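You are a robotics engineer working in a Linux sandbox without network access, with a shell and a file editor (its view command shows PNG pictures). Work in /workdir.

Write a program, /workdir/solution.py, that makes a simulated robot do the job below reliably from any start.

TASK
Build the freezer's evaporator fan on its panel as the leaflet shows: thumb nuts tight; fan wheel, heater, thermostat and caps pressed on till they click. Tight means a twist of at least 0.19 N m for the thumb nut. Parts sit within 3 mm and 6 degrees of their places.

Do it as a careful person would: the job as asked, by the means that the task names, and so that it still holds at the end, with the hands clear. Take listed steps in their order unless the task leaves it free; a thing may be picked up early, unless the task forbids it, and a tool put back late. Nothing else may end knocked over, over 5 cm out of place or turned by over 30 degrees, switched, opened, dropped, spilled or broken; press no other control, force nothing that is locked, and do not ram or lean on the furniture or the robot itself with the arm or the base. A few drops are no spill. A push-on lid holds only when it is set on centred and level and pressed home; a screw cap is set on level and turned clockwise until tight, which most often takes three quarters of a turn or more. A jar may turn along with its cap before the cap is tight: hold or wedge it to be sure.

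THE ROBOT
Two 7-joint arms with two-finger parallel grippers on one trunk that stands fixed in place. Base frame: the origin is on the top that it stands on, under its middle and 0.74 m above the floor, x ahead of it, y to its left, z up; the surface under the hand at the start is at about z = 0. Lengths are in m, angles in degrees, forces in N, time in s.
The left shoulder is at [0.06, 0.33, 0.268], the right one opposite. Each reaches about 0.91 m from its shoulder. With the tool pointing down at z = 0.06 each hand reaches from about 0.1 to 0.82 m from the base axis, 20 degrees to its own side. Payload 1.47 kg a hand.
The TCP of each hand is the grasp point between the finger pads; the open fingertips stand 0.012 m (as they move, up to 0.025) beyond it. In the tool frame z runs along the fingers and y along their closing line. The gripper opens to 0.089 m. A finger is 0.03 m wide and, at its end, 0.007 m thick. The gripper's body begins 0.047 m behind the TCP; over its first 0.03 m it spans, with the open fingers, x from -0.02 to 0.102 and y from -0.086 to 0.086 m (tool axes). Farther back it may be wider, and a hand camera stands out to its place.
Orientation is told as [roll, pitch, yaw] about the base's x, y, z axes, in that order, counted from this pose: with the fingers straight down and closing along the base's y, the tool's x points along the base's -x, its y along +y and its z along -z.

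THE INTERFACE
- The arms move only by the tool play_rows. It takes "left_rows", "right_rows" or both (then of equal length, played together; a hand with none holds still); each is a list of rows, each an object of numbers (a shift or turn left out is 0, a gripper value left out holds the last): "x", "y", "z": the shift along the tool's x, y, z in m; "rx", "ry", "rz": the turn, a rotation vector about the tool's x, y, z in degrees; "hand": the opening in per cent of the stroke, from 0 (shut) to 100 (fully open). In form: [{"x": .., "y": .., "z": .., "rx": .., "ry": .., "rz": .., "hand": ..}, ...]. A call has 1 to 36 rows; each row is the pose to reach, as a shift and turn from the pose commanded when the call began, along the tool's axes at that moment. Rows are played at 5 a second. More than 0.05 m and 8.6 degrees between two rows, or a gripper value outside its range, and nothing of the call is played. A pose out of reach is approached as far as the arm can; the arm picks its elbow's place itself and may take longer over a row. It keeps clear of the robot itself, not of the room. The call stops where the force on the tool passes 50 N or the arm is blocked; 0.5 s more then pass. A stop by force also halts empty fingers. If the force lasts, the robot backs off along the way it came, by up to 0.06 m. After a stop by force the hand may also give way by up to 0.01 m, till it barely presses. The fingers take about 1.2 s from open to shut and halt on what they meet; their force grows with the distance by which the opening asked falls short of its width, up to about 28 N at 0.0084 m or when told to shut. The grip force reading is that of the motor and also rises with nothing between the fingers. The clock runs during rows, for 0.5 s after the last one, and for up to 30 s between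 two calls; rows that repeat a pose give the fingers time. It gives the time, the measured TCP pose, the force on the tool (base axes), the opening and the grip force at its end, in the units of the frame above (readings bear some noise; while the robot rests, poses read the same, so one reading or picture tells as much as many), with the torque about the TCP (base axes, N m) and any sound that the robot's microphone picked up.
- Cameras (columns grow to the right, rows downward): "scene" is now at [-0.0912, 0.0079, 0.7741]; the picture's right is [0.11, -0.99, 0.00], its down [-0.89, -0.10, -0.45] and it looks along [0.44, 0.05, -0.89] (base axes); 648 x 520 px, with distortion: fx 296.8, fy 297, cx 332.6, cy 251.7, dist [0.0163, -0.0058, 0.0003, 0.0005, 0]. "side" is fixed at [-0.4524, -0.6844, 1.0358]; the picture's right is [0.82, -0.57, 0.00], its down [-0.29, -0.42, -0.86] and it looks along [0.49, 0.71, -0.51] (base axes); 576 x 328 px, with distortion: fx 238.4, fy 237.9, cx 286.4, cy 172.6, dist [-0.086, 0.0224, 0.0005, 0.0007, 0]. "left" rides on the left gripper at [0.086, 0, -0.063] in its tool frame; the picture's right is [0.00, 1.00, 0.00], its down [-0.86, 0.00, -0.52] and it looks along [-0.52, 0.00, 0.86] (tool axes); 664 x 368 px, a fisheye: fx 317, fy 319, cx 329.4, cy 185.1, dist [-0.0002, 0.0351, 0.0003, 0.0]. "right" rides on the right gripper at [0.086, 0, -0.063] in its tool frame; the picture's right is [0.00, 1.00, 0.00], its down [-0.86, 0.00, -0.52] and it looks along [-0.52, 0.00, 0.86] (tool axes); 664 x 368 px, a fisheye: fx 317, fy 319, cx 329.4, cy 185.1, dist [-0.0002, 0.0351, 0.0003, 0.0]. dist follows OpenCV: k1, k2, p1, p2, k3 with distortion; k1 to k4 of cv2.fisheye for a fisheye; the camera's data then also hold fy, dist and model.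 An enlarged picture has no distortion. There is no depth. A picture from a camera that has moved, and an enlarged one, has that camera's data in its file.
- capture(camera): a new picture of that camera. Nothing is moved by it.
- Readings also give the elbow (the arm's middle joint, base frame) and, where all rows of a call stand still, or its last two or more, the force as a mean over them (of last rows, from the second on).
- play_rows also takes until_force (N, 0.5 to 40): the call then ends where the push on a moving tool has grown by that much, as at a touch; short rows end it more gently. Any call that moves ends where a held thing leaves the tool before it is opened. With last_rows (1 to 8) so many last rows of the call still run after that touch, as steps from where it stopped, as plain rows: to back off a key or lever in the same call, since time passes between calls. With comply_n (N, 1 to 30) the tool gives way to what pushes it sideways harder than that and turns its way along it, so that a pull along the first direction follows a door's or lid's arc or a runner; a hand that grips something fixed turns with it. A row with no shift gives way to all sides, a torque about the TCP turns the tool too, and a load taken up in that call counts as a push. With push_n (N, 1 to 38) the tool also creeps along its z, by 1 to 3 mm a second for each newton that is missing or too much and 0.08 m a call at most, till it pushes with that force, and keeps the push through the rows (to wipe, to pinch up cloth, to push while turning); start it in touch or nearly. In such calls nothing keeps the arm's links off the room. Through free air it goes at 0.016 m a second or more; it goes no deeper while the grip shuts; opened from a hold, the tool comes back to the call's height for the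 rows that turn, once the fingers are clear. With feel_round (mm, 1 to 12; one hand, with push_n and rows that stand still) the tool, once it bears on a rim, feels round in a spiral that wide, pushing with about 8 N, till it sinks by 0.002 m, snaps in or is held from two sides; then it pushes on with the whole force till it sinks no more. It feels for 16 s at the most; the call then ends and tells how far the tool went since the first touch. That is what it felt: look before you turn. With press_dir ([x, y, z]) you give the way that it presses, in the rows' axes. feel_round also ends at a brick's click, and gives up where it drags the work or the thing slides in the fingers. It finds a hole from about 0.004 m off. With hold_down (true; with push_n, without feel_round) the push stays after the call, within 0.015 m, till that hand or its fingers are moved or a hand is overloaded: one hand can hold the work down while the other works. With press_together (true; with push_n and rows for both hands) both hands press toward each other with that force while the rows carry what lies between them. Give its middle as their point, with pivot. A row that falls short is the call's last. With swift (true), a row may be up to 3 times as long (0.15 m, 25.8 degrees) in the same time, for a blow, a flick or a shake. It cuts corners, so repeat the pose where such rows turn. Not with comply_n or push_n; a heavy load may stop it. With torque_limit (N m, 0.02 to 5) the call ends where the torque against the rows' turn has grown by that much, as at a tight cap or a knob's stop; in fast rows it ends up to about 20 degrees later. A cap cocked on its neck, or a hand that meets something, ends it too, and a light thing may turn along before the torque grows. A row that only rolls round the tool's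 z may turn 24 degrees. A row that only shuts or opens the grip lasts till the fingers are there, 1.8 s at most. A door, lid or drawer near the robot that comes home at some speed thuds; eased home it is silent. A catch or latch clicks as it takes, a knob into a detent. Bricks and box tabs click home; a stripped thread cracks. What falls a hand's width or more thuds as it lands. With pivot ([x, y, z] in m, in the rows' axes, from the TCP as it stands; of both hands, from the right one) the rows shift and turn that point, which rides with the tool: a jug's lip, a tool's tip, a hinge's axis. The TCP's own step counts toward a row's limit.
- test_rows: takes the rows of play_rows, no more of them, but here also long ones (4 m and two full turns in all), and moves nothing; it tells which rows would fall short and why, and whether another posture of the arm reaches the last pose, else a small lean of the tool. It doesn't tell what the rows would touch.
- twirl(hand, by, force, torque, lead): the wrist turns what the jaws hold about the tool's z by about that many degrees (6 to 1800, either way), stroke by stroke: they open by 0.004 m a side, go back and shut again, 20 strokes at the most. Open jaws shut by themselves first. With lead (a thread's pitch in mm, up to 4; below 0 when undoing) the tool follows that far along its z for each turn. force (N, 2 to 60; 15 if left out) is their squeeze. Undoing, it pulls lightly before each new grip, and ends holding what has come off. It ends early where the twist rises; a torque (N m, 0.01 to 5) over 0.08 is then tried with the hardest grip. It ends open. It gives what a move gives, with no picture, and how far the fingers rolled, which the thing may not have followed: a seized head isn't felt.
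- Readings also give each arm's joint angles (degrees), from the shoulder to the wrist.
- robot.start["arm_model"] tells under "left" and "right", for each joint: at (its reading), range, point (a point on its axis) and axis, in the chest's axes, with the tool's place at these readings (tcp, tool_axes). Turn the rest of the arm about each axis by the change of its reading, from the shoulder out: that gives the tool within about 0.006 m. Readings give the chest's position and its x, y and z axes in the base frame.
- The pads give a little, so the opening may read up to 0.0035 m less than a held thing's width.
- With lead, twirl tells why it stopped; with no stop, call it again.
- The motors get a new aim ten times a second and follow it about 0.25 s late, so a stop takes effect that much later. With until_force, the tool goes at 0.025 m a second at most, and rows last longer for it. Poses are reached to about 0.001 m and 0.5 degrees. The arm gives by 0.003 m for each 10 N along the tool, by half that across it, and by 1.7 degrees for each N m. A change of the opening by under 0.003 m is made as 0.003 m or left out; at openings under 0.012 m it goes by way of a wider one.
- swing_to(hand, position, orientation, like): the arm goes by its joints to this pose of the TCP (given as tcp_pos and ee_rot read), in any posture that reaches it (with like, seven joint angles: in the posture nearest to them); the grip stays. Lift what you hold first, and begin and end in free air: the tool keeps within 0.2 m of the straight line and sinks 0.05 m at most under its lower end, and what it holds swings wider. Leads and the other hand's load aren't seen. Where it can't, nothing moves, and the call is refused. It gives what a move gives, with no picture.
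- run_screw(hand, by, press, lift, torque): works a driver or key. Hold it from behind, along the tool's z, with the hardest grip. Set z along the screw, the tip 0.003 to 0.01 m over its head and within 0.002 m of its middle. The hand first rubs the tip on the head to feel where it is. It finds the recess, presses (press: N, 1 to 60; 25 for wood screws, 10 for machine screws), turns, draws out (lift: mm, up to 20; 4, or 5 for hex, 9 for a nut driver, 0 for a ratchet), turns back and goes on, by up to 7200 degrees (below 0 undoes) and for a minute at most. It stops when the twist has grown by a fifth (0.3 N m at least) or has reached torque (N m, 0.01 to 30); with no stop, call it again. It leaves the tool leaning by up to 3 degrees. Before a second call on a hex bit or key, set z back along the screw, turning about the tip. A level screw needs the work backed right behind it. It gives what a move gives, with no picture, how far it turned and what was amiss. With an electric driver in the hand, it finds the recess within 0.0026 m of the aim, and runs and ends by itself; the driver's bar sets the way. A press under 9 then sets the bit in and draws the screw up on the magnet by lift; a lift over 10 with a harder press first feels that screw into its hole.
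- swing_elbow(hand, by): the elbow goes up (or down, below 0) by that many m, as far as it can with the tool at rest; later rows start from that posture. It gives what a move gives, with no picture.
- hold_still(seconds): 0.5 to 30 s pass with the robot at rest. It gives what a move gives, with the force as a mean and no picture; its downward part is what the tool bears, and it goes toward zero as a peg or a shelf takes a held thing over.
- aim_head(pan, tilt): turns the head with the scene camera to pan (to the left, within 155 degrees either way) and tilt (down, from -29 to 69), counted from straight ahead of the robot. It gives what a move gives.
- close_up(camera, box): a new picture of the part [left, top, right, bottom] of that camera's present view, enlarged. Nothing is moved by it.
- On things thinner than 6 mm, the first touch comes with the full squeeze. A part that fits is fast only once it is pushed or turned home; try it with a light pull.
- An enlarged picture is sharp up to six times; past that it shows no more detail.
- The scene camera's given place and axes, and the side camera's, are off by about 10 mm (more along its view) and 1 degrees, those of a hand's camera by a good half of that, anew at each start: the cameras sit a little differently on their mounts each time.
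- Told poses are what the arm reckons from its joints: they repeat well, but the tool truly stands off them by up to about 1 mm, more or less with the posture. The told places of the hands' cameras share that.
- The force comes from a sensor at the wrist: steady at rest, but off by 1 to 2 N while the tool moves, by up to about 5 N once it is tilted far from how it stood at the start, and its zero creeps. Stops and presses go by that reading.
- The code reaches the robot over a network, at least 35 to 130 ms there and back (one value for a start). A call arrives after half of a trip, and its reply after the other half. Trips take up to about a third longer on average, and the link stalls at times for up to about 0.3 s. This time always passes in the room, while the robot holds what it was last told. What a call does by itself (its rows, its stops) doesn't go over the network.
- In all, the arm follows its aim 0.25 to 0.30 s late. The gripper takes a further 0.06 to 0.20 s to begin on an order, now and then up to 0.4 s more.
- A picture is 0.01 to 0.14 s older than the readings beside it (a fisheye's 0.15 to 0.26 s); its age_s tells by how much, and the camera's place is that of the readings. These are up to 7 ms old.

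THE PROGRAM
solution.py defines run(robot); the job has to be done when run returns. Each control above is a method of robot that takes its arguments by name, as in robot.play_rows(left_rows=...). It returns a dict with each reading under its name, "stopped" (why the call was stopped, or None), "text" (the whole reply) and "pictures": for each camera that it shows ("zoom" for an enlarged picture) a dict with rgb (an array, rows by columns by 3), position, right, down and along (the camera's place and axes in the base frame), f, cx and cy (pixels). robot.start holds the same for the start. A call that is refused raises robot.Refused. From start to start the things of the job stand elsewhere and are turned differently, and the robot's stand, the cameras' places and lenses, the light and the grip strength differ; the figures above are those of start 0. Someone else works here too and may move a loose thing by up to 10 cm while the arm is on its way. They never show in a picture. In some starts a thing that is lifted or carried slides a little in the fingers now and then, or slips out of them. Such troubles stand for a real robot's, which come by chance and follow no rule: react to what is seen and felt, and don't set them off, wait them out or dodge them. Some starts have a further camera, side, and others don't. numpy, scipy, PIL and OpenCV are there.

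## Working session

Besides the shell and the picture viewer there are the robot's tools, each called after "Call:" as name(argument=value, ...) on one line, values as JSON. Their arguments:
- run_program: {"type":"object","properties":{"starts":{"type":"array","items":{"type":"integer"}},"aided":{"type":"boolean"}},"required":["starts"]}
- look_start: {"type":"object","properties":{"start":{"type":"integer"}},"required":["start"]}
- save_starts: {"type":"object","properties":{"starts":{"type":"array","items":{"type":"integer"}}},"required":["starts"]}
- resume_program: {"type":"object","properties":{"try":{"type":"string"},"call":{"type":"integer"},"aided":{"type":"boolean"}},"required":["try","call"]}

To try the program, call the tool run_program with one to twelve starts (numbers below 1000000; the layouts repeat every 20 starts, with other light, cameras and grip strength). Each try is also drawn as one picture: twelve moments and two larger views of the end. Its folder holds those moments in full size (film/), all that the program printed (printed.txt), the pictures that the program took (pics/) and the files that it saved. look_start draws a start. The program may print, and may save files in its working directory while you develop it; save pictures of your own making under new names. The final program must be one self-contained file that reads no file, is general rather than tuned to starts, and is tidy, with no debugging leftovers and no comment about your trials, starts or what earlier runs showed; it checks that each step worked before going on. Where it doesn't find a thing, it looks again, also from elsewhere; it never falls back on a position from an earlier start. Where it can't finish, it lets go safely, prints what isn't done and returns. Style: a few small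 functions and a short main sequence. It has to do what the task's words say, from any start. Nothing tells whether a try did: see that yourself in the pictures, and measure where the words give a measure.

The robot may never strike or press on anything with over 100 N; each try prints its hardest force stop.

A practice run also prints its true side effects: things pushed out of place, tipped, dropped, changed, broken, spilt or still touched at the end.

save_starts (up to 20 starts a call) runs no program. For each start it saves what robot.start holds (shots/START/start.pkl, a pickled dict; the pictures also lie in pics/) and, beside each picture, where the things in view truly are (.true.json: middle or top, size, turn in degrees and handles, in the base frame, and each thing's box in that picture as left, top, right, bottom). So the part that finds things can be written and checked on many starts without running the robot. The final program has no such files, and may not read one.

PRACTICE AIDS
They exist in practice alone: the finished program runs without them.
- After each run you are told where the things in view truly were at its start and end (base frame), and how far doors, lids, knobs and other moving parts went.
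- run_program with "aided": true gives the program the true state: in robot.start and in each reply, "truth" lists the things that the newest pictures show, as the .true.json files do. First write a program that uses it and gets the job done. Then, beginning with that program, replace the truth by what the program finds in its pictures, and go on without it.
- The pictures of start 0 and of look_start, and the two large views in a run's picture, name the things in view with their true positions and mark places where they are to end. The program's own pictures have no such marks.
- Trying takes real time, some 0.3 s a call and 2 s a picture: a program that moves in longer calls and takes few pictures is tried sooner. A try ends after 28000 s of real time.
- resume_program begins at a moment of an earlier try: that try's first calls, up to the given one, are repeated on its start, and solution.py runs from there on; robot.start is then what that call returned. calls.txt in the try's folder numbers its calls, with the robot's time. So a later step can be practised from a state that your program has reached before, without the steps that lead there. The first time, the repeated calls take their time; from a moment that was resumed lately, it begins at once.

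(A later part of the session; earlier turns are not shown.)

```bash
cd /workdir && cat src/d_hand.py src/e_bench.py
```

```text
# ---------------------------------------------------------------- the arms

CARRY = 245   # the TCP's height when it travels
OPENING, RELEASE = 9, 6   # how much wider than a part the jaws stand to take it, and to let it go
DOWN = np.diag([-1.0, 1, -1, 1])   # the tool's axes with the fingers straight down
MOUNT = np.array([[0, -0.8562, -0.5166, 86], [1, 0, 0, 0], [0, -0.5166, 0.8562, -64], [0, 0, 0, 1]])
LINKS = [(0, 0, 0), (0, 0, 293), (52.5, 0, 0), (-77.4, 0, 342.5), (0, 0, 0), (-76, 0, 97), (0, 0, 149.8)]
WRIST_STAGES = [(0, 40), (50, 20), (100, 17), (145, 10), (160, -30)]
JOINT_RANGE = np.array([[-168, 168], [-109, 111], [-168, 168], [4, 176], [-168, 168], [-88, 171], [-168, 168]])


def finger_length(gap):
    """How far the fingertips stand beyond the TCP."""
    return np.sqrt(55 ** 2 - (gap / 2 - 9) ** 2) - 30


def gripper(gap):
    """The gripper's bulk in the tool frame."""
    g, tip = gap / 2, finger_length(gap)
    finger = [(-15, 15, g, g + thick, tip - upper, tip - lower)
              for lower, upper, thick in ((0, 10, 9), (10, 28, 15), (28, 44, 22), (44, 56, 29), (56, 100, max(41, 55 - g)))]
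    other = [(x0, x1, -y1, -y0, z0, z1) for x0, x1, y0, y1, z0, z1 in finger]
    body = [(-22, 22, -48, 48, -75, -48), (-50, 38, -45, 45, -125, -75), (38, 70, -12, 12, -100, -70), (70, 102, -14, 14, -125, -48)]
    return finger + other + body


@lru_cache
def skin(gap):
    """Points all over the gripper and the wrist, in the tool frame."""
    grids = [np.stack(np.meshgrid(*[np.linspace(a, b, int(b - a) // 4 + 2) for a, b in zip(box[::2], box[1::2])]), -1)
             for box in gripper(gap)]
    wrist = [(52 * np.cos(a), 52 * np.sin(a), z) for a in np.radians(range(0, 360, 15)) for z in range(-125, -330, -12)]
    return np.vstack([np.take(grid, (0, -1), axis).reshape(-1, 3) for grid in grids for axis in range(3)] + [wrist])


def overhead(T):
    return raised(T, CARRY - T[2, 3])


def backed(T, by):
    """The tool's pose when it is drawn back along its fingers till it stands so much higher."""
    return T @ upright(z=by / T[2, 2])


def tool_pose(side, joints):
    T = pose((60, 330 * side, 268))
    for k, (angle, link) in enumerate(zip(joints, LINKS)):
        T = T @ pose(turn=(0, angle, 0) if k % 2 else (0, 0, -side * angle)) @ pose(link)
    return T @ upright(yaw=180)


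def postures(side, T, flipped):
    """Joint angles that give the tool pose T, with the wrist on the shoulder's side of the tool or, flipped, beyond it."""
    def about_y(a):
        return pose(turn=(0, np.degrees(a), 0))[:3, :3]

    upper, fore = np.array([52.5, 0, 293]), np.array([-77.4, 0, 342.5])
    shoulder, axis = np.array([60, 330 * side, 268]), T[:3, 2]
    outward = (T[:3, 3] - shoulder) * (1, 1, 0)
    if flipped and np.linalg.norm(outward) > 300:
        return []
    outward = unit(outward - axis * (outward @ axis))
    offset = -0.866 * outward + 0.5 * side * np.cross(outward, axis) if flipped else outward
    span = T[:3, 3] - 246.8 * axis - 76 * offset - shoulder
    bend = (span @ span - upper @ upper - fore @ fore) / (2 * np.linalg.norm(upper) * np.linalg.norm(fore))
    q4 = np.arccos(np.clip(bend, -1, 1)) + np.arctan2(upper[0], upper[2]) - np.arctan2(fore[0], fore[2])
    local = about_y(-q4) @ upper + fore
    cosine = local[2] / np.hypot(span @ axis, span @ offset)
    if max(abs(bend), abs(cosine)) >= 1:
        return []
    found, R6 = [], np.c_[-offset, np.cross(offset, axis), axis]
    for elbow in SIDES:
        a = np.arctan2(span @ offset, span @ axis) + elbow * np.arccos(cosine)
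        forearm = np.cos(a) * axis + np.sin(a) * offset
        normal = (span - local[2] * forearm) / local[0]
        R4 = np.c_[normal, np.cross(forearm, normal), forearm]
        R3, M, N = R4 @ about_y(-q4), R4.T @ R6, R6.T @ T[:3, :3]
        for s in SIDES:
            q = np.degrees([np.arctan2(s * R3[1, 2], s * R3[0, 2]), s * np.arccos(np.clip(R3[2, 2], -1, 1)),
                            np.arctan2(s * R3[2, 1], -s * R3[2, 0]), q4, np.arctan2(-M[0, 1], M[1, 1]),
                            np.arctan2(-M[2, 0], M[2, 2]), np.arctan2(-N[1, 0], -N[0, 0])])
            q[::2] *= -side
            if np.all(q > JOINT_RANGE[:, 0]) and np.all(q < JOINT_RANGE[:, 1]):
                found.append(q)
    return sorted(found, key=lambda q: abs(q[2]))


class Hand:
    """One arm with its gripper and camera."""

    def __init__(self, robot, name):
        self.robot, self.name, self.side = robot, name, 1 if name == "left" else -1
        self.reply, self.mount = robot.start, MOUNT
        self.aim, self.parked = self.pose, False   # the pose that was last commanded
        self.part = self.held = None   # what it holds, and that part's pose in the tool frame
        self.gauged, self.clicked = None, False   # the part's fit when it was gripped, and whether it has clicked since

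    def call(self, control, **arguments):
        """Runs a control; returns why it was stopped, or None."""
        self.reply = self.listen(getattr(self.robot, control)(**arguments))
        if self.part and self.gap < self.part.width / 2:
            self.aim = self.pose
            self.release()   # the fingers may have shut on a stud
            raise Setback("the part slipped out of the fingers")
        return self.reply["stopped"] or ("out of reach" if "out of reach" in self.reply["text"] else None)

    def listen(self, reply):
        self.clicked |= "snap" in reply["text"] or "click" in reply["text"]
        return reply

    def read(self, key):
        return np.array(self.reply[f"{self.name}_{key}"])

    @property
    def pose(self):
        turn = Rotation.from_euler("xyz", self.read("ee_rot"), degrees=True)
        return pose(1000 * self.read("tcp_pos"), turn.as_rotvec(degrees=True)) @ DOWN

    @property
    def gap(self):
        return 1000 * float(self.read("finger_gap"))

    @property
    def load(self):
        return -self.read("contact_force")[2]

    @property
    def flipped(self):
        return abs(self.read("joint angles")[4]) > 100

    def reach(self, T):
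        """How far a pose is from this arm's shoulder, seen from above."""
        return np.hypot(T[0, 3] - 60, T[1, 3] - 330 * self.side)

    def rows(self, goal, step=40.0):
        way = as_vector(inverse(self.aim) @ goal)
        n = min(35, int(max(np.linalg.norm(way[:3]) / step, np.linalg.norm(way[3:5]) / 6, abs(way[5]) / 6)) + 1)
        way[:3] /= 1000
        rows = [dict(zip(("x", "y", "z", "rx", "ry", "rz"), (way * min(k, n) / n).tolist())) for k in range(1, n + 2)]
        return {f"{self.name}_rows": rows}

    def move(self, goal, step=40.0, **options):
        stopped = self.call("play_rows", **self.rows(goal, step), **options)
        self.aim = self.pose if stopped or "push_n" in options else goal
        if self.part and self.part.rubber and "left the tool" in (stopped or ""):   # a light grip is often taken for none
            return self.move(goal, step, **options)
        return stopped

    def lift(self, by, step=40.0, **options):
        return self.move(raised(self.aim, by), step, **options)

    def work(self, control, **arguments):
        """Runs a control that moves the tool by itself; returns why it was stopped, or None."""
        stopped = self.call(control, **arguments)
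        self.aim = self.pose
        return stopped

    def can_move(self, goal):
        return "short" not in self.robot.test_rows(**self.rows(goal))["text"]

    def open(self, gap):
        for _ in range(3):
            if not self.call("play_rows", **{f"{self.name}_rows": [{"hand": min(100.0, gap / 0.889)}]}):
                return
            self.aim = self.pose

    def grip(self, part):
        """Shuts the fingers on a part. Rubber is held lightly, so that its hole stays open."""
        self.open(part.width - 2.5 if part.rubber else 0)

    def release(self):
        part, self.part = self.part, None
        self.open(part.width + RELEASE)

    def swing_to(self, goal, joints):
        turn = Rotation.from_matrix((goal @ DOWN)[:3, :3]).as_euler("xyz", degrees=True)
        try:
            self.call("swing_to", hand=self.name, position=(goal[:3, 3] / 1000).tolist(), orientation=turn.tolist(),
                      like=[float(q) for q in joints])
        except self.robot.Refused:
            return False
        self.aim, self.parked = goal if apart(self.pose, goal) < 2 else self.pose, False
        return apart(self.pose, goal) < 5

    def change_sides(self):
        """Takes the wrist to the tool's other side, with the arm drawn in and the hand raised."""
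        for roll, pitch in WRIST_STAGES[::-1 if self.flipped else 1]:
            joints = (0, -60, 0, 150, roll, pitch, 0)
            self.swing_to(tool_pose(self.side, joints), joints)

    def swing(self, goal, flipped=False):
        """Goes to a pose through free air; tells whether it got there."""
        options = postures(self.side, goal, flipped)
        if options and flipped != self.flipped:
            self.change_sides()
        if not options or flipped != self.flipped:
            return False
        return self.swing_to(goal, options[0]) or self.can_move(goal) and not self.move(goal)

    def look(self, middle=None, size=None):
        """An enlarged picture of so many mm round a point, or of as much as one takes in."""
        time.sleep(0.2)
        camera, centre, half = self.pose @ self.mount, np.array([329.4, 185.1]), 184
        if middle is not None:
            p = moved(inverse(camera), middle)
            centre = centre + 318 * np.arctan2(np.hypot(*p[:2]), p[2]) * unit(p[:2])
            half = np.clip(318 * np.arctan(size / 2 / np.linalg.norm(p)), 50, 184)
        centre = np.clip(centre, half, np.array([664, 368]) - half)
        box = [int(v) for v in np.r_[centre - half, centre + half]]
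        picture = self.listen(self.robot.close_up(camera=self.name, box=box))["pictures"]["zoom"]
        gap = max(self.gap, self.part.width) if self.part else self.gap
        return View(picture, camera, [(Shape(bulk=gripper(gap)[:10]), self.pose)])


# ---------------------------------------------------------------- finding things

TRAY, RIM = 4, 14   # the heights of the trays' floors and rims
TILES = np.array([(x, y) for x in range(10, 700, 90) for y in range(-630, 700, 90)])
LOOKOUTS = [(330, 330, 90), (330, -230, 270), (330, 460, 90), (330, -110, 270), (330, 200, 90), (330, -360, 270),
            (420, 330, 180), (420, -260, 180), (300, 420, 270), (300, -330, 90), (330, 60, 90), (330, 60, 270),
            (250, 60, 180), (450, 430, 20), (450, -380, 340), (250, 520, 180), (250, -480, 180)]
ROBOT = Shape(bulk=[(60, 330, 62, 0, 350), (60, -330, 62, 0, 350), (0, 0, 55, 0, 80), (0, 0, 84, 80, 108), (0, 0, 35, 108, 800)])
LEAFLET = Shape(bulk=[(0, 200, -230, 230, -50, 450)])


@dataclass(eq=False)
class Thing:
    part: Part
    pose: np.ndarray
    urgent: bool = False   # it sits askew on its seat
    phantom: bool = False   # a closer look did not show it, or could not be had
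    refusals: int = 0   # how often a hand has found no way to it
    heading: tuple = (0, 0, 0)   # the tool's x axis when the hand came for it


class Bench:
    """What is known of the work."""

    def __init__(self):
        self.panel, self.done = None, []   # the panel's pose and the steps that are done
        self.loose, self.taken = [], []   # things that wait, and things as they lay before they were taken
        self.failed = []   # things as they were thought to lie when a go with them failed
        self.upset = set()   # the names of the parts that may have fallen
        self.trays = {}   # for each side: half the tray's length and width, and its pose
        self.bumps = []   # solids that stand for what has blocked the fingers

    def mounted(self):
        return [(step.part.shape, self.panel @ step.seat) for step in self.done]

    def solids(self, but=None):
        loose = [(thing.part.shape, thing.pose) for thing in self.loose if thing is not but]
        return [(PANEL, self.panel)] + self.mounted() + loose

    def known(self, part):
        return [thing for thing in self.loose if thing.part.name == part.name]

    def holders(self):
        return [(HOLDERS[thing.part], thing.pose) for thing in self.taken if thing.part in HOLDERS]

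    def scenery(self):
        """The robot, and the leaflet, which leans back somewhere behind the panel."""
        corners = moved(self.panel, [(x, y, 0) for x in PLATE[:2] for y in PLATE[2:4]])
        return [(ROBOT, np.eye(4)), (LEAFLET, pose((max(500, corners[:, 0].max() + 15), corners[:, 1].mean(), 0), (0, 15, 0)))]

    def failures(self, thing):
        return [other for other in self.failed if other.part.name == thing.part.name and apart(other.pose, thing.pose) < thing.part.size]

    def in_tray(self, T):
        return any((np.abs(inverse(tray) @ T)[:2, 3] < (a, b)).all() for a, b, tray in self.trays.values())

    def floor(self, T):
        """The height of the table, the tray or the plate under a pose."""
        x, y = (inverse(self.panel) @ T)[:2, 3]
        return PLATE[5] if PLATE[0] < x < PLATE[1] and PLATE[2] < y < PLATE[3] else TRAY * self.in_tray(T)

    def may_lean(self, part):
        """Whether such a part may have come to rest on something else."""
        return part.size > 20 and part.name in self.upset

    def has_room(self, thing):
        """Whether a thing can be where it seems to be. A large part that fell may lie in among the others."""
        points = thing.part.shape.edges(ABOVE, 4)[0]
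        points = moved(thing.pose, np.vstack([points] + [points * (0.5, 0.5, 0) + (0, 0, z) for z in (2, 4, 8)]))
        solids, depth = (self.solids() + self.holders(), 3) if thing.part.tilt else (self.solids(), 1.2)
        solids += [] if self.in_tray(thing.pose) else self.scenery()
        return thing.part.large and thing.part.name in self.upset or distances(points, solids).min() > -depth

    def missing(self):
        """The kinds of parts of which fewer are known than are still needed."""
        needed = [step.part for step in STEPS[len(self.done):]]
        return [part for part in dict.fromkeys(needed) if len(self.known(part)) < needed.count(part)]


def level(T):
    return upright(*T[:2, 3], 0, yaw_of(T))


def fit_panel(view, bench, start, rough, others=(), least=80):
    """The panel's pose in a picture, or None if it isn't near start."""
    def others_at(T):
        return [(step.part.shape, T @ step.seat) for step in bench.done] + list(others)

    if rough:
        start = fit([view], PANEL, level(start), (8, 8, rough, 0.5, 0.5, 3), 6, others_at(start)).pose
    found = fit([view], PANEL_DETAILS, start, (1.5, 1.5, 1, 0.25, 0.25, 0.5), 1.5, others_at(start), raised(start, 80))
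    return found.pose if found.share > 0.45 and found.count > least else None


def search_panel(view, bench, middle, radius, others=()):
    mounted = [(step.part.shape, step.seat) for step in bench.done]
    for _, start in search(view, PANEL, np.eye(4), middle, radius, range(0, 360, 3), 4, mounted):
        found = fit_panel(view, bench, start, 4, others)
        if found is not None:
            return found


def hover(hand, x, y, z=CARRY, prefer=180):
    """Brings the hand over a place, with its camera turned about the way that is preferred."""
    yaws = sorted(range(0, 360, 15), key=lambda yaw: abs(wrapped(yaw - prefer)))
    return any(hand.swing(upright(x, y, z, yaw) @ DOWN) for yaw in yaws)


def find_panel(hand, bench):
    for x, y, yaw in ((310, 70, 90), (310, 70, 270), (310, 170, 180), (310, -30, 180), (400, 70, 90), (240, 70, 270)):
        if hover(hand, x, y, 320, yaw):
            found = search_panel(hand.look(), bench, (x, y), 220)
            if found is not None:
                bench.panel = found
                return
    raise Trouble("the panel was not found")


def solve_mount(seen, panel):
    """The camera's mount and the panel's pose that best explain pairs of a tool pose and the panel's pose to the camera."""
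    def solution(v):
        return pose(v[:3], v[3:6]) @ MOUNT, level(panel) @ pose((*v[6:8], 0), v[8:])

    def errors(v):
        mount, place = solution(v)
        wrong = [as_vector(inverse(place @ upright(z=80)) @ tool @ mount @ T @ upright(z=80)) for tool, T in seen]
        return np.r_[(np.array(wrong) / (0.2, 0.2, 0.3, 0.08, 0.08, 0.08)).ravel(), v[:6] / (5, 5, 5, 0.6, 0.6, 0.6)]

    return solution(least_squares(errors, np.zeros(11), loss="soft_l1").x)


def calibrate(hand, bench):
    """Finds how the camera sits on the hand, from pictures of the panel while the wrist turns."""
    x, y = bench.panel[:2, 3]
    outward, shots = np.degrees(np.arctan2(y - 330 * hand.side, x - 60)), []
    for turn in (45, 135, 225, 315):
        goal = upright(x, y, CARRY, outward + turn) @ DOWN
        hand.move(goal) if shots else hand.swing(goal)
        shots.append((hand.pose, hand.look()))
    for _ in range(4):
        seen = []
        for tool, view in shots:
            view.camera = tool @ hand.mount
            found = fit_panel(view, bench, bench.panel, 4)
            found = search_panel(view, bench, (x, y), 130) if found is None else found
            if found is not None:
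                seen.append((tool, inverse(view.camera) @ found))
        if len(seen) < 2:
            raise Trouble("the panel could not be measured")
        hand.mount, bench.panel = solve_mount(seen, bench.panel)


def has_colour(view, part, T, known=False):
    """Whether a part's top has its colour. Glare bleaches it: that passes for a thing that is known to be there."""
    def ring(radius, arc):
        a = np.arctan2(*(inverse(T) @ view.camera)[1::-1, 3]) + np.linspace(-arc, arc, 12)
        return view.colour(moved(T, np.c_[radius * np.cos(a), radius * np.sin(a), 0 * a + part.patch[1]])) + 1

    colour = ring(part.patch[0], 1.5 if part.tilt else 2.9)
    if part.tilt and part.colour == "white":   # it is warmer than the greys round it
        round_it = ring(part.size + 8, 2.9)
        if colour[0] / colour[2] < 1.04 * round_it[0] / round_it[2] and not known:
            return False
    tinged = part.colour in ("gold", "orange") and not part.tilt and colour[2] < 0.93 * colour[0]
    return COLOURS[part.colour](*colour) or colour.max() > 240 and (known or tinged)


def share_in_sight(view, part, T, others):
    """How much of a part's outline the picture would show."""
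    eye = moved(inverse(T), view.camera[:3, 3])
    points = part.shape.edges(eye, 3)[0]
    return view.shows(moved(T, points[~part.shape.hides(points, eye, -0.2)]), others).mean()


def fit_part(views, part, starts, slack, reach, others, frame=None, give=0.01):
    """The best fit of a part from any of these starts; slack leaves out the turn about its axis."""
    spins, turn = ((0, 10, -10), 13) if part is NUT else ((0,), 170 / part.size if part.period else 0.01)
    found = max((fit(views, part.shape, start @ upright(yaw=spin), (*slack, turn), reach, others, frame, give)
                 for start in starts for spin in spins), key=merit)
    spun = 0 if part.period else yaw_of(inverse(starts[0]) @ found.pose)
    return found._replace(pose=found.pose @ upright(yaw=-spun))


def fit_loose(view, bench, thing, doubt=-0.07):
    """The fit of a loose thing near its pose, or None if the picture doesn't show it there."""
    part, others = thing.part, bench.solids(but=thing)
    flat = [raised(level(thing.pose), TRAY + part.rest)] * bench.may_lean(part)
    found = fit_part([view], part, [thing.pose] + flat, (3, 3, 1.5, 0.1, 0.1), 3, others)
    for reach in (3, 5, 2) if bench.may_lean(part) else ():
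        freer = fit_part([view], part, [found.pose], (6, 6, 8, 8, 8), reach, others)
        found = freer if freer.share > found.share + 0.04 and freer.pose[2, 3] > -2 else found
    sunk = part is NUT and found.pose[2, 3] < bench.floor(found.pose) - 3   # as one on its head seems to be
    if found.share > part.share + doubt and found.count > 15 and not sunk and has_colour(view, part, found.pose, thing in bench.loose):
        return found


def find_trays(view, bench):
    """Notes where a teal tray is, if the picture shows more of it than is known."""
    r, g, b = cv2.GaussianBlur(view.rgb, (0, 0), 1.2).transpose(2, 0, 1)
    teal = (np.minimum(g, b) > 1.35 * r + 3) & (b < 1.35 * g) & (g < 1.35 * b)
    teal = cv2.morphologyEx(teal.astype(np.uint8), cv2.MORPH_OPEN, np.ones((5, 5), np.uint8))
    for outline in cv2.findContours(teal, cv2.RETR_EXTERNAL, cv2.CHAIN_APPROX_SIMPLE)[0]:
        (x, y), (length, width), yaw = cv2.minAreaRect(view.on_level(outline[:, 0], RIM)[:, :2].astype(np.float32))
        a, b, _ = bench.trays.get(y > 0, (80, 80, None))
        if 4.2 * a * b < length * width and max(length, width) < 340:
            bench.trays[y > 0] = (length / 2, width / 2, upright(x, y, 0, yaw))


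def leaning_by(tilts):
    """Poses that lean by these angles, to all sides."""
    return [pose(turn=(tilt * np.cos(a), tilt * np.sin(a), 0))
            for tilt in tilts for a in np.radians(np.arange(0, 360, 720 / max(tilt, 2)))]


def guesses(view, bench, part, tiles):
    """Rough poses in which a picture may show a part round these places or, after a fall, on the panel."""
    def best(stances, middles, radius, shape=part.shape):
        yaws = np.arange(0, shape is part.shape and part.period or 1, 110 * cell / part.size)
        found = [(score, T) for stance in stances for middle in middles
                 for score, T in search(view, shape, stance, middle, radius, yaws, cell, most=30 if part.tilt else 4)
                 if score > 0.3 and (not part.tilt or has_colour(view, part, T))]
        return [T for _, T in sorted(found, key=lambda guess: -guess[0])[:12]]

    def grounded(T):
        sight = T[:3, 3] - view.camera[:3, 3]
        return pose(sight * (bench.floor(T) - TRAY) / sight[2]) @ T

    cell, standing, axis = 3 if part.large else 1.5, upright(z=TRAY + part.rest), bench.panel[:2, 3]
    poses = best([standing], tiles, 46)
    if part.name not in bench.upset:
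        return poses
    decks = [upright(z=step.seat[2, 3] + step.part.deck) for step in bench.done if step.part.deck]
    poses = [grounded(T) for T in poses] + best(decks[-2:], [axis], 65)[:4]
    if part.tilt:
        poses = [T @ upright(yaw=turn) for T in poses for turn in range(0, part.period or 1, 90)]
    if part is MOTOR and poses:
        poses += best([standing @ lean for lean in leaning_by((12, 24, 36))], [poses[0][:2, 3]], 40)
    if part is GUARD and not any(fit_loose(view, bench, Thing(part, T)) for T in poses[:2]):
        hanging = [raised(lean, z) for z in range(20, 165, 12) for lean in leaning_by((0, 14, 26, 36, 45, 54))]
        poses += [T @ upright(yaw=turn) for T in best(hanging, [axis], 160, HOOPS)[:3] for turn in range(0, 90, 10)]
    return poses


def sightings(view, bench, part, tiles):
    """Where a picture shows a part round these places: pairs of a score and a thing."""
    for start in guesses(view, bench, part, tiles):
        thing = Thing(part, start)
        doubt = 0.04 * sum(other.phantom for other in bench.failures(thing))
        if start[2, 3] > 30 and not part.large:   # much else looks like it there
            doubt += 0.78 - part.share
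        elif part.tilt and not bench.in_tray(start):
            doubt += {"white": 0.1, "dark": 0.3}.get(part.colour, 0) if part.tilt == 90 else 0.15
        found = bench.has_room(thing) and fit_loose(view, bench, thing, doubt)
        if found and share_in_sight(view, part, found.pose, bench.solids()) > 0.6:
            yield merit(found) - doubt * found.count, Thing(part, found.pose)


def candidates(view, bench, name, tiles):
    """The sightings of a kind of part, in any way that it may lie, the best first."""
    stances = [PARTS[name]] + toppled(PARTS[name]) * (name in bench.upset)
    return sorted((pair for stance in stances for pair in sightings(view, bench, stance, tiles)), key=lambda pair: -pair[0])


def survey(hand, bench):
    """Brings the list of loose parts up to date with what the hand's camera sees."""
    view, middle = hand.look(), hand.pose[:2, 3]
    find_trays(view, bench)
    for thing in list(bench.loose):
        near = np.hypot(*(thing.pose[:2, 3] - middle)) < 150
        if near and share_in_sight(view, thing.part, thing.pose, bench.solids(but=thing)) > 0.6:
            found = fit_loose(view, bench, thing)
            if found:
                thing.pose = found.pose
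            else:
                bench.loose.remove(thing)
    pixels = view.project(np.c_[TILES, np.zeros(len(TILES))])[0] / view.rgb.shape[1::-1]
    tiles = TILES[(np.abs(pixels - 0.5) < 0.6).all(1) & (np.hypot(*(TILES - middle).T) < 230)]
    for part in sorted(bench.missing(), key=lambda part: -part.size):
        for _, thing in candidates(view, bench, part.name, tiles):
            if part in bench.missing() and bench.has_room(thing):
                bench.loose.append(thing)
```

```bash
cd /workdir && cat src/f_work.py
```

```text
# ---------------------------------------------------------------- choosing a way to hold

PARKED_ARM = Shape(bulk=[(0, 0, 140, 0, 350)])
TIGHT, HOPELESS = 350, 1500   # the crowdings from which a pose is tried only as a last resort, and not at all
Grip = namedtuple("Grip", "part pose dislike")   # the part as it is held, and the tool's pose in that part's frame


def obstacles(bench, but=None):
    """What a hand must keep off."""
    rims = [(Shape(bulk=[(-a, a, -b, 7 - b, 0, RIM), (-a, a, b - 7, b, 0, RIM), (-a, 7 - a, -b, b, 0, RIM), (a - 7, a, -b, b, 0, RIM)]), T)
            for a, b, T in bench.trays.values()]
    return bench.solids(but) + bench.holders() + bench.scenery() + rims


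def nearness(points, solids):
    """A cost that grows as the points come close to things."""
    return 100 * np.exp(-np.maximum(distances(points, solids), -6) / 2).sum()


def crowding(T, gap, solids):
    return nearness(moved(T, skin(gap)), solids)


def way_out(bench, thing):
    """The sideways slide after which a fallen thing is best lifted out from among the others."""
    def cost(slide):
        path = np.vstack([np.linspace((0, 0, 3), slide, 8), np.linspace(slide, slide + (0, 0, 140), 36)])
        return nearness((points + path[:, None]).reshape(-1, 3), bench.solids()) + 2 * np.linalg.norm(slide)

    points = moved(thing.pose, thing.part.shape.edges(ABOVE, 4)[0])
    return min((moved(upright(yaw=a), (r, 0, 3)) for r in (0, 15, 30, 50) for a in range(0, 360 if r else 1, 45)), key=cost)


def arrive(hand, goals, solids, limit=HOPELESS):
    """Brings the hand over the best of these goals that it can go down to, each a pose, an opening and a dislike; returns which."""
    options, solids = [], solids + [(PARKED_ARM, upright(60, -330 * hand.side))]
    for k, (goal, gap, dislike) in enumerate(goals):
        cost = crowding(goal, gap, solids)
        for flipped in (False, True) if cost < limit else ():
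            joints = [postures(hand.side, T, flipped) for T in (goal, overhead(backed(goal, 40)))]
            if all(joints):
                roll, spin = joints[0][0][[4, 6]]
                strain = 12 * (spin / 170) ** 4 + 15 * abs(np.sin(np.radians(roll))) + 20 * (flipped != hand.flipped)
                options.append((cost + dislike + strain, k, flipped))
    for _, k, flipped in sorted(options)[:30]:
        goal, gap, _ = goals[k]
        entrance, margin = backed(goal, 40), pose(2.5 * unit((60, 330 * hand.side, 0) - goal[:3, 3] * (1, 1, 0)))
        if crowding(entrance, gap, solids) < limit and hand.swing(overhead(entrance), flipped) and hand.can_move(margin @ goal):
            return k
    raise Setback("the arm can't get there")


def grips(part, leans=None, dislike=0):
    return [Grip(part, upright(part.centre, 0, part.tips + 15 * abs(np.sin(np.radians(lean))), turn) @ pose((shift, 0, 0), (0, lean, 0))
                 @ upright(z=finger_length(part.width)) @ DOWN, dislike + min(2 * abs(lean), 60) + (shift - part.shifts[0]) ** 2 / 2)
            for turn in part.turns for lean in leans or [part.lean] for shift in part.shifts]


def makeshifts(part, dislike):
    """Further grips, straight or by a corner of the fingers, that serve to get a small part out of a tight place."""
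    base, ways = PARTS[part.name], [replace(part, turns=(0, 180)) if part.period else part]
    if part.tilt == 90:
        ways.append(replace(part, turns=(90, 270), width=base.patch[1], centre=moved(part.shape.T, (0, 0, base.patch[1] / 2))[0]))
    corners = {lean: np.array([0, 3, -3]) - 15 * np.sign(lean) * np.cos(np.radians(lean)) for lean in (-25, 20, 35, 50, 62)}
    return [grip for way in ways for lean, shifts in {0: base.shifts, **corners}.items()
            for grip in grips(replace(way, lean=lean, shifts=shifts, tips=max(way.tips, 2)), None, dislike)]


def easiest(bench, thing):
    """How hard it is to take a thing in the usual way, and the tool's best pose for that."""
    solids, gap = obstacles(bench, thing), thing.part.width + OPENING
    options = [(crowding(thing.pose @ T, gap, solids) + dislike, thing.pose @ T) for _, T, dislike in grips(thing.part)]
    return min(options, key=lambda option: option[0])


# ---------------------------------------------------------------- the part in the hand

def look_at(hand, part, T, margin, aside=0):
    middle = moved(T, (0, 0, part.patch[1] / 2)) + aside * hand.pose[:3, 1]
    return hand.look(middle, 2 * (max(part.size, part.patch[1] / 2) + margin))


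def fit_held(hand, bench, margin, slides):
    """The held part's fit, in the tool frame, begun from where these slides between the fingertips would have left it."""
    part, tips = hand.part, upright(z=finger_length(hand.part.width) - 5)
    views = [look_at(hand, part, hand.pose @ hand.held, margin, aside) for aside in ((-50, 50) if part.size > 80 else (0,))]
    starts = [hand.pose @ tips @ slide @ inverse(tips) @ hand.held for slide in slides]
    reach, give = (2, 12) if part.rubber else (1.5, 0.01)
    found = fit_part(views, part, starts, (2, 0.7, 2, 0.5, 2), reach, bench.solids(), hand.pose @ tips, give)
    return found._replace(pose=inverse(hand.pose) @ found.pose)


def gauge_held(hand, bench):
    """Measures a part that has just been gripped, which may have rolled it; tells whether it was recognised."""
    rolls = [upright(x) for x in ((0,) if hand.part.large else (0, -2.5, 2.5, -5, 5))]
    hand.gauged = fit_held(hand, bench, 10, rolls)
    hand.held = hand.gauged.pose
    return hand.gauged.share > 0.4


def measure_held(hand, bench):
    """Measures how the part sits between the fingers, unless too much of it is hidden."""
    found = fit_held(hand, bench, 8, [upright(yaw=twist) for twist in ((0, 2, -2, 4, -4) if hand.part is GUARD else (0,))])
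    if found.count < 0.4 * hand.gauged.count:
        return
    if found.share < 0.8 * hand.gauged.share:
        slides = [pose((x, 0, z), (0, turn, 0)) for x in range(-6, 7, 3) for z in range(-9, 10, 3) for turn in (-10, 0, 10)]
        wider = fit_held(hand, bench, 18, slides)
        found = wider if wider.share > found.share + 0.08 else found
    recognised = found.share > 0.55 * hand.gauged.share
    if recognised:
        hand.held = found.pose
    if not recognised or tilt_of(hand.held) < 155:
        hand.open(0)   # shows whether it is still there
        hand.grip(hand.part)
        raise Setback("the part has shifted too far in the fingers")


def choose_grip(hand, bench, thing):
    """Brings the hand over a loose thing, turned for the best grip; returns that grip."""
    def goal(grip):
        T, gap = thing.pose @ grip.pose, grip.part.width + OPENING
        tried = 10 * sum(T[:3, 0] @ other.heading > 0.8 for other in failures)
        return T, gap, grip.dislike + tried + sum(min(crowding(T, gap, [bump]), 80) for bump in bench.bumps)

    part, failures = thing.part, bench.failures(thing)
    options = grips(part, (0, -12) if hand.reach(thing.pose) < 150 and part is not NUT and not part.lean else None)
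    if part.name in bench.upset and not part.large and not thing.urgent:
        options += makeshifts(part, 110 - 40 * min(len(failures), 2))
    try:
        return options[arrive(hand, [goal(grip) for grip in options], obstacles(bench, thing), TIGHT if thing.refusals < 2 else HOPELESS)]
    except Setback:
        thing.refusals += 1
        thing.phantom = thing.refusals > 3
        if thing.phantom:
            bench.loose.remove(thing)
        raise


def approach(hand, bench, thing, grip):
    """Brings the open fingers just over a loose thing and measures it."""
    part, gap, upset = thing.part, grip.part.width + OPENING, thing.part.name in bench.upset
    planned, thing.heading = crowding(thing.pose @ grip.pose, gap, obstacles(bench, thing)), hand.pose[:3, 0]
    survey(hand, bench)
    thing.phantom = thing not in bench.loose
    if thing.phantom or crowding(thing.pose @ grip.pose, gap, obstacles(bench, thing)) > 2 * planned + 20:
        raise Setback("things no longer lie as they did")
    hand.open(gap)
    hand.move(backed(thing.pose @ grip.pose, 40), **({"until_force": 8} if planned > 100 or upset else {}))
    view = look_at(hand, part, thing.pose, 15)
    found = fit_loose(view, bench, thing)
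    bench.loose.remove(thing)
    if upset and not part.large:
        for score, other in candidates(view, bench, part.name, [thing.pose[:2, 3]])[:1]:
            if not found or score > 1.1 * merit(found):
                bench.loose.append(other)
                raise Setback("the part lies otherwise than it seemed")
    if found:
        thing.pose = found.pose
    elif share_in_sight(view, part, thing.pose, bench.solids()) > 0.4:
        thing.phantom = True
        raise Setback("the part is not where it was")


def seize(hand, bench, thing, grip):
    part, goal = grip.part, thing.pose @ grip.pose
    if hand.move(goal, 5, until_force=6) and apart(hand.pose, goal) > (3 if part.lean else 2):
        bench.bumps.append((Shape(bulk=gripper(part.width + OPENING)[0:10:5]), hand.pose @ upright(z=10)))
        bench.loose.append(thing)
        raise Setback("the fingers did not get to the part")
    hand.grip(part)
    hand.part, hand.held, hand.clicked = part, inverse(hand.pose) @ thing.pose, False
    bench.taken, bench.bumps = bench.taken + [thing], []
    if abs(hand.gap - part.width) > 4 or part is PARTS[part.name] and not gauge_held(hand, bench):
        hand.release()
        raise Setback("the fingers missed the part")


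def lift_clear(hand, bench, thing, unladen):
    """Lifts a gripped thing out of its place, unless it is caught or takes something else along."""
    part, start = hand.part, hand.aim
    stages = [raised(start, 20) if part is thing.part else backed(start, 40)]
    if part.large and part.name in bench.upset and not bench.in_tray(thing.pose):
        aside = pose(way_out(bench, thing)) @ start
        stages = [aside, raised(aside, max(20, 200 - start[2, 3]))]
    for stage in stages:
        caught = "force" in (hand.move(stage, 4, until_force=9) or "")
        if caught or not part.large and hand.load > unladen + 1.7:
            hand.move(hand.aim if part.large else start, 4, until_force=4)
            hand.release()
            raise Setback("the part is held fast")


def take(hand, bench, thing):
    """Picks a loose thing up."""
    grip = choose_grip(hand, bench, thing)
    approach(hand, bench, thing, grip)
    entrance, unladen = hand.aim, hand.load
    try:
        seize(hand, bench, thing, grip)
        lift_clear(hand, bench, thing, unladen)
    except Setback:
        hand.move(backed(hand.aim, max(10, entrance[2, 3] - hand.aim[2, 3])), 10)
        raise
    withdraw(hand)


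def withdraw(hand):
    for forward in (0, 8, 16):
        if hand.aim[2, 3] < CARRY - 5:
            hand.move(upright(forward) @ overhead(hand.aim))


def let_go(hand):
    hand.release()
    hand.move(backed(hand.aim, 25), 10)


def free_spot(hand, bench):
    """A roomy place in the tray on this hand's side."""
    def worth(spot):
        room = min(a - abs(spot[0]), b - abs(spot[1]), np.hypot(*(outlines[:, :2] - spot).T).min())
        return min(room, 45) - 0.05 * abs(hand.reach(tray @ upright(*spot)) - 330)

    a, b, tray = bench.trays.get(hand.side > 0, (100, 100, level(bench.taken[-1].pose)))
    outlines = np.vstack([moved(inverse(tray) @ T, shape.edges(ABOVE, 5)[0]) for shape, T in bench.solids() + bench.holders()])
    return tray @ upright(*max(((x, y) for x in np.linspace(-a, a, 31) for y in np.linspace(-b, b, 31)), key=worth), TRAY)


def put_down(hand, bench, quarter_turn=False, dislike=lambda T: 0):
    """Sets the held part down, feeling for the floor: a large one where it came from, a small one where there is room."""
    part, goals = hand.part, []
    place = next(thing.pose for thing in bench.taken if thing.part.name == part.name)
    if not part.large or hand.reach(place) > 600:
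        place = free_spot(hand, bench)
    leaning = pose(turn=(0, 60 if quarter_turn else part.lean, 0)) @ DOWN
    for turn in range(0, 360, part.period if part.large else 15):
        tool = upright(yaw=yaw_of(place @ upright(yaw=turn) @ inverse(hand.held) @ DOWN)) @ leaning
        goals.append(pose(place[:3, 3] - (tool @ hand.held)[:3, 3]) @ tool)
    goal = goals[arrive(hand, [(T, part.width + RELEASE, dislike(T @ hand.held)) for T in goals], obstacles(bench))]
    hand.move(raised(goal, 45))
    hand.move(raised(goal, -6), 2, until_force=4)
    let_go(hand)
    withdraw(hand)
    hover(hand, *place[:2, 3])
    survey(hand, bench)


def set_aside(hand, bench, thing):
    """Puts a thing that was just taken where there is room; a toppled one gets a quarter turn if it is held for that."""
    bench.failed = []
    if hand.part is thing.part and thing.part.lean:
        put_down(hand, bench, quarter_turn=True)
    else:
        put_down(hand, bench, dislike=lambda T: easiest(bench, Thing(thing.part, T))[0] if thing.part.period else 0)


def make_room(hand, bench, thing):
    """Moves small things aside that keep the fingers from this one."""
    for _ in range(3):
        best = easiest(bench, thing)[1]
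        hindering = [other for other in bench.loose if other is not thing and not other.part.large
                     and crowding(best, thing.part.width + OPENING, [(other.part.shape, other.pose)]) > 150]
        if not hindering:
            return
        take(hand, bench, hindering[0])
        set_aside(hand, bench, hindering[0])


# ---------------------------------------------------------------- putting it on

NUDGES = [(0, 0), (0, 0)] + [(r * np.cos(a), r * np.sin(a)) for r in (0.9, 1.7) for a in np.radians((0, 180, 60, 240, 120, 300))]


def measure_panel(hand, bench, rough=0):
    view, held = hand.look(), [(hand.part.shape, hand.pose @ hand.held)] if hand.part else []
    found = fit_panel(view, bench, bench.panel, rough, held, 25)
    if found is None:
        found = search_panel(view, bench, bench.panel[:2, 3], 130, held)
    if found is None:
        raise Setback("the panel is not where it was")
    bench.panel = found


def height(hand, bench):
    """The held part's height in the panel's frame."""
    return (inverse(bench.panel) @ hand.pose @ hand.held)[2, 3]


def over_seat(hand, bench, seat, z):
    """The tool's pose that has the held part at this height over a seat."""
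    return bench.panel @ raised(seat, z - seat[2, 3]) @ inverse(hand.held)


def hidden_share(part, T, eye, solids):
    """How much of a part's outline can't be seen from eye."""
    points = part.shape.edges(moved(inverse(T), eye), part.size / 6)[0]
    points = moved(T, points[~part.shape.hides(points, moved(inverse(T), eye), -0.2)])
    return np.any([shape.hides(moved(inverse(place), points), moved(inverse(place), eye), 1.5) for shape, place in solids], axis=0).mean()


def arrive_over_seat(hand, bench, step):
    """Brings the hand over a seat, turned so that it has room and sight; returns the seat, turned as the part would be."""
    def blindness(goal):
        T = raised(goal, max(step.entry, step.shaft) - step.seat[2, 3] + 2)
        facing_away = 1 + unit(moved(bench.panel, (20, 0, 0)) - goal[:3, 3]) @ goal[:3, 0]
        return 4 * facing_away + 80 * hidden_share(step.part, T @ hand.held, (T @ hand.mount)[:3, 3], solids)

    solids = obstacles(bench)
    seats = [step.seat @ upright(yaw=turn) for turn in range(0, 360, step.part.period or 10)]
    goals = [over_seat(hand, bench, seat, seat[2, 3]) for seat in seats]
    return seats[arrive(hand, [(T, step.part.width + RELEASE, blindness(T)) for T in goals], solids)]


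def line_up(hand, bench, step, seat):
    """Brings the held part just over its seat."""
    top = max(step.entry, step.shaft)
    for rough, z, pace, guard in ((1.5, top + 28, 40, {}), (0, top + 5, 8, {"until_force": 6})):
        measure_held(hand, bench)
        measure_panel(hand, bench, rough)
        if hand.move(over_seat(hand, bench, seat, z), pace, **guard):
            raise Setback("something is in the way")
    if step.shaft:
        hand.move(over_seat(hand, bench, seat, step.entry + 4), 3, until_force=5)
    if step.hold == "ring":
        hand.open(0)


def push_home(hand):
    """Pushes harder and harder till the part clicks."""
    for force in (12, 20, 28, 36):
        if not hand.clicked:
            hand.lift(-6 - 0.4 * force, 0.8, until_force=force)
    return hand.clicked


def wriggle(hand, bench, low):
    """Turns a nut to and fro under a light push till it has sunk over the stud's tip."""
    for turn in (-25, 25, -25, 25):
        if height(hand, bench) > low:
            hand.move(hand.pose @ hand.held @ upright(yaw=turn) @ inverse(hand.held), push_n=8)
    return height(hand, bench) < low


def slide_on(hand, bench, step, seat):
    """Lowers the held part onto its seat, trying round about it where the part is blocked."""
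    low = seat[2, 3]
    for nudge in NUDGES:
        measure_held(hand, bench)
        measure_panel(hand, bench)
        aim = upright(*nudge) @ seat
        for z, pace in ((step.entry + 1.5, 1), (max(step.entry - 4, low - 1), 0.8), (low + 3, 2.5), (low - 1.5, 0.8)):
            if z < height(hand, bench) and hand.move(over_seat(hand, bench, aim, z), pace, until_force=6):
                break
        if step.hold == "click" and push_home(hand):
            return
        if step.hold == "thread" and wriggle(hand, bench, low + 7):
            return
        if step.part.rubber and step.hold != "ring":
            measure_held(hand, bench)
        if step.hold in ("nothing", "ring") and height(hand, bench) < low + 2:
            return
        hand.move(over_seat(hand, bench, aim, step.entry + 4), 4)
    raise Setback("the part does not go on")


def put_on(hand, bench, step):
    """Puts the held part on and lets it go; returns its seat."""
    seat = arrive_over_seat(hand, bench, step)
    line_up(hand, bench, step, seat)
    slide_on(hand, bench, step, seat)
    let_go(hand)
    return seat


# ---------------------------------------------------------------- seeing that it sits right

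def measure_seated(hand, bench, step, seat):
    """The part's pose against its seat, or None if it isn't seen there."""
    measure_panel(hand, bench)
    T, part = bench.panel @ seat, step.part
    view = look_at(hand, part, raised(T, 3), 14)
    found = fit_part([view], part, [raised(T, z) for z in (0, 3, 6)], (1, 1, 2, 0.3, 0.3), 1.5, bench.solids())
    if found.share < 0.8:
        leans = [(0, 0), (12, 0), (-12, 0), (0, 12), (0, -12)][:1 if part.large else 5]
        starts = [raised(T, z) @ pose(turn=(*lean, 0)) for z in np.arange(0, step.entry - seat[2, 3] + 4, 3) for lean in leans]
        wider = fit_part([view], part, starts, (2, 2, 2, 4, 4), 2.5, bench.solids())
        found = wider if wider.share > found.share + 0.06 else found
    if found.share > 0.5 and found.count > 70:
        return inverse(T) @ found.pose


def sits_right(off, leeway=1.0):
    return off is not None and np.hypot(*off[:2, 3]) < 4 and -3 < off[2, 3] < 2.2 * leeway and tilt_of(off) < 4 * leeway


def fingertips_at(hand, bench, seat, z, gap):
    """The tool's pose, turned as it is now, with the fingertips this far over a seat."""
    turn = yaw_of(inverse(bench.panel @ seat) @ hand.pose @ DOWN)
    return bench.panel @ seat @ upright(z=z + finger_length(gap), yaw=turn) @ DOWN


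def tighten(hand, bench, step, seat):
    """Runs a nut down its stud till it has stood the twist twice in a row; returns its pose against its seat."""
    tight = 0
    for _ in range(12):
        off = measure_seated(hand, bench, step, seat)
        if off is None or np.hypot(*off[:2, 3]) > 4 or off[2, 3] < -3 or tight >= 2 and sits_right(off):
            return off
        hand.move(fingertips_at(hand, bench, seat, off[2, 3] + NUT.tips, NUT.width), 3, until_force=6)
        stopped = hand.work("twirl", hand=hand.name, by=720, force=15, torque=0.28, lead=1.5)
        tight = tight + 1 if "torque" in (stopped or "") else 0
    raise Trouble("a thumb nut does not get tight")


def press_down(hand, bench, step, seat, off):
    """Presses a part home with the fingertips."""
    top = step.part.patch[1]
    hand.open(8)
    hand.move(fingertips_at(hand, bench, seat, top + 6 + (6 if off is None else off[2, 3]), 8), 4, until_force=6)
    hand.move(fingertips_at(hand, bench, seat, top - 5, 8), 1.5, until_force=14)
    if step.hold == "click":
        push_home(hand)
    hand.move(fingertips_at(hand, bench, seat, top + 18, 8), 6)
    hand.open(step.part.width + RELEASE)


def finish(hand, bench, step, seat):
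    """Sees that a part which was let go is fast and sits right."""
    off = (tighten if step.hold == "thread" else measure_seated)(hand, bench, step, seat)
    if step.part.rubber and not sits_right(off, 0.6) or step.hold == "click" and off is not None and not hand.clicked:
        press_down(hand, bench, step, seat, off)
        off = measure_seated(hand, bench, step, seat)
    if off is None:
        raise Setback("the part is not on its seat")
    if not sits_right(off) or step.hold == "click" and not hand.clicked:
        bench.loose.append(Thing(step.part, bench.panel @ seat @ off, urgent=True))
        raise Setback("the part sits askew")
    withdraw(hand)
    bench.done.append(step)


def visit(hand, bench, step):
    """Brings the empty hand where it would be after it had put a part on; returns the seat."""
    hand.held = inverse(grips(step.part)[0].pose)
    hand.open(step.part.width + OPENING)
    seat = arrive_over_seat(hand, bench, step)
    measure_panel(hand, bench, 1.5)
    if hand.move(over_seat(hand, bench, seat, seat[2, 3] + 25), 5, until_force=5):
        hand.lift(10)
    return seat
```

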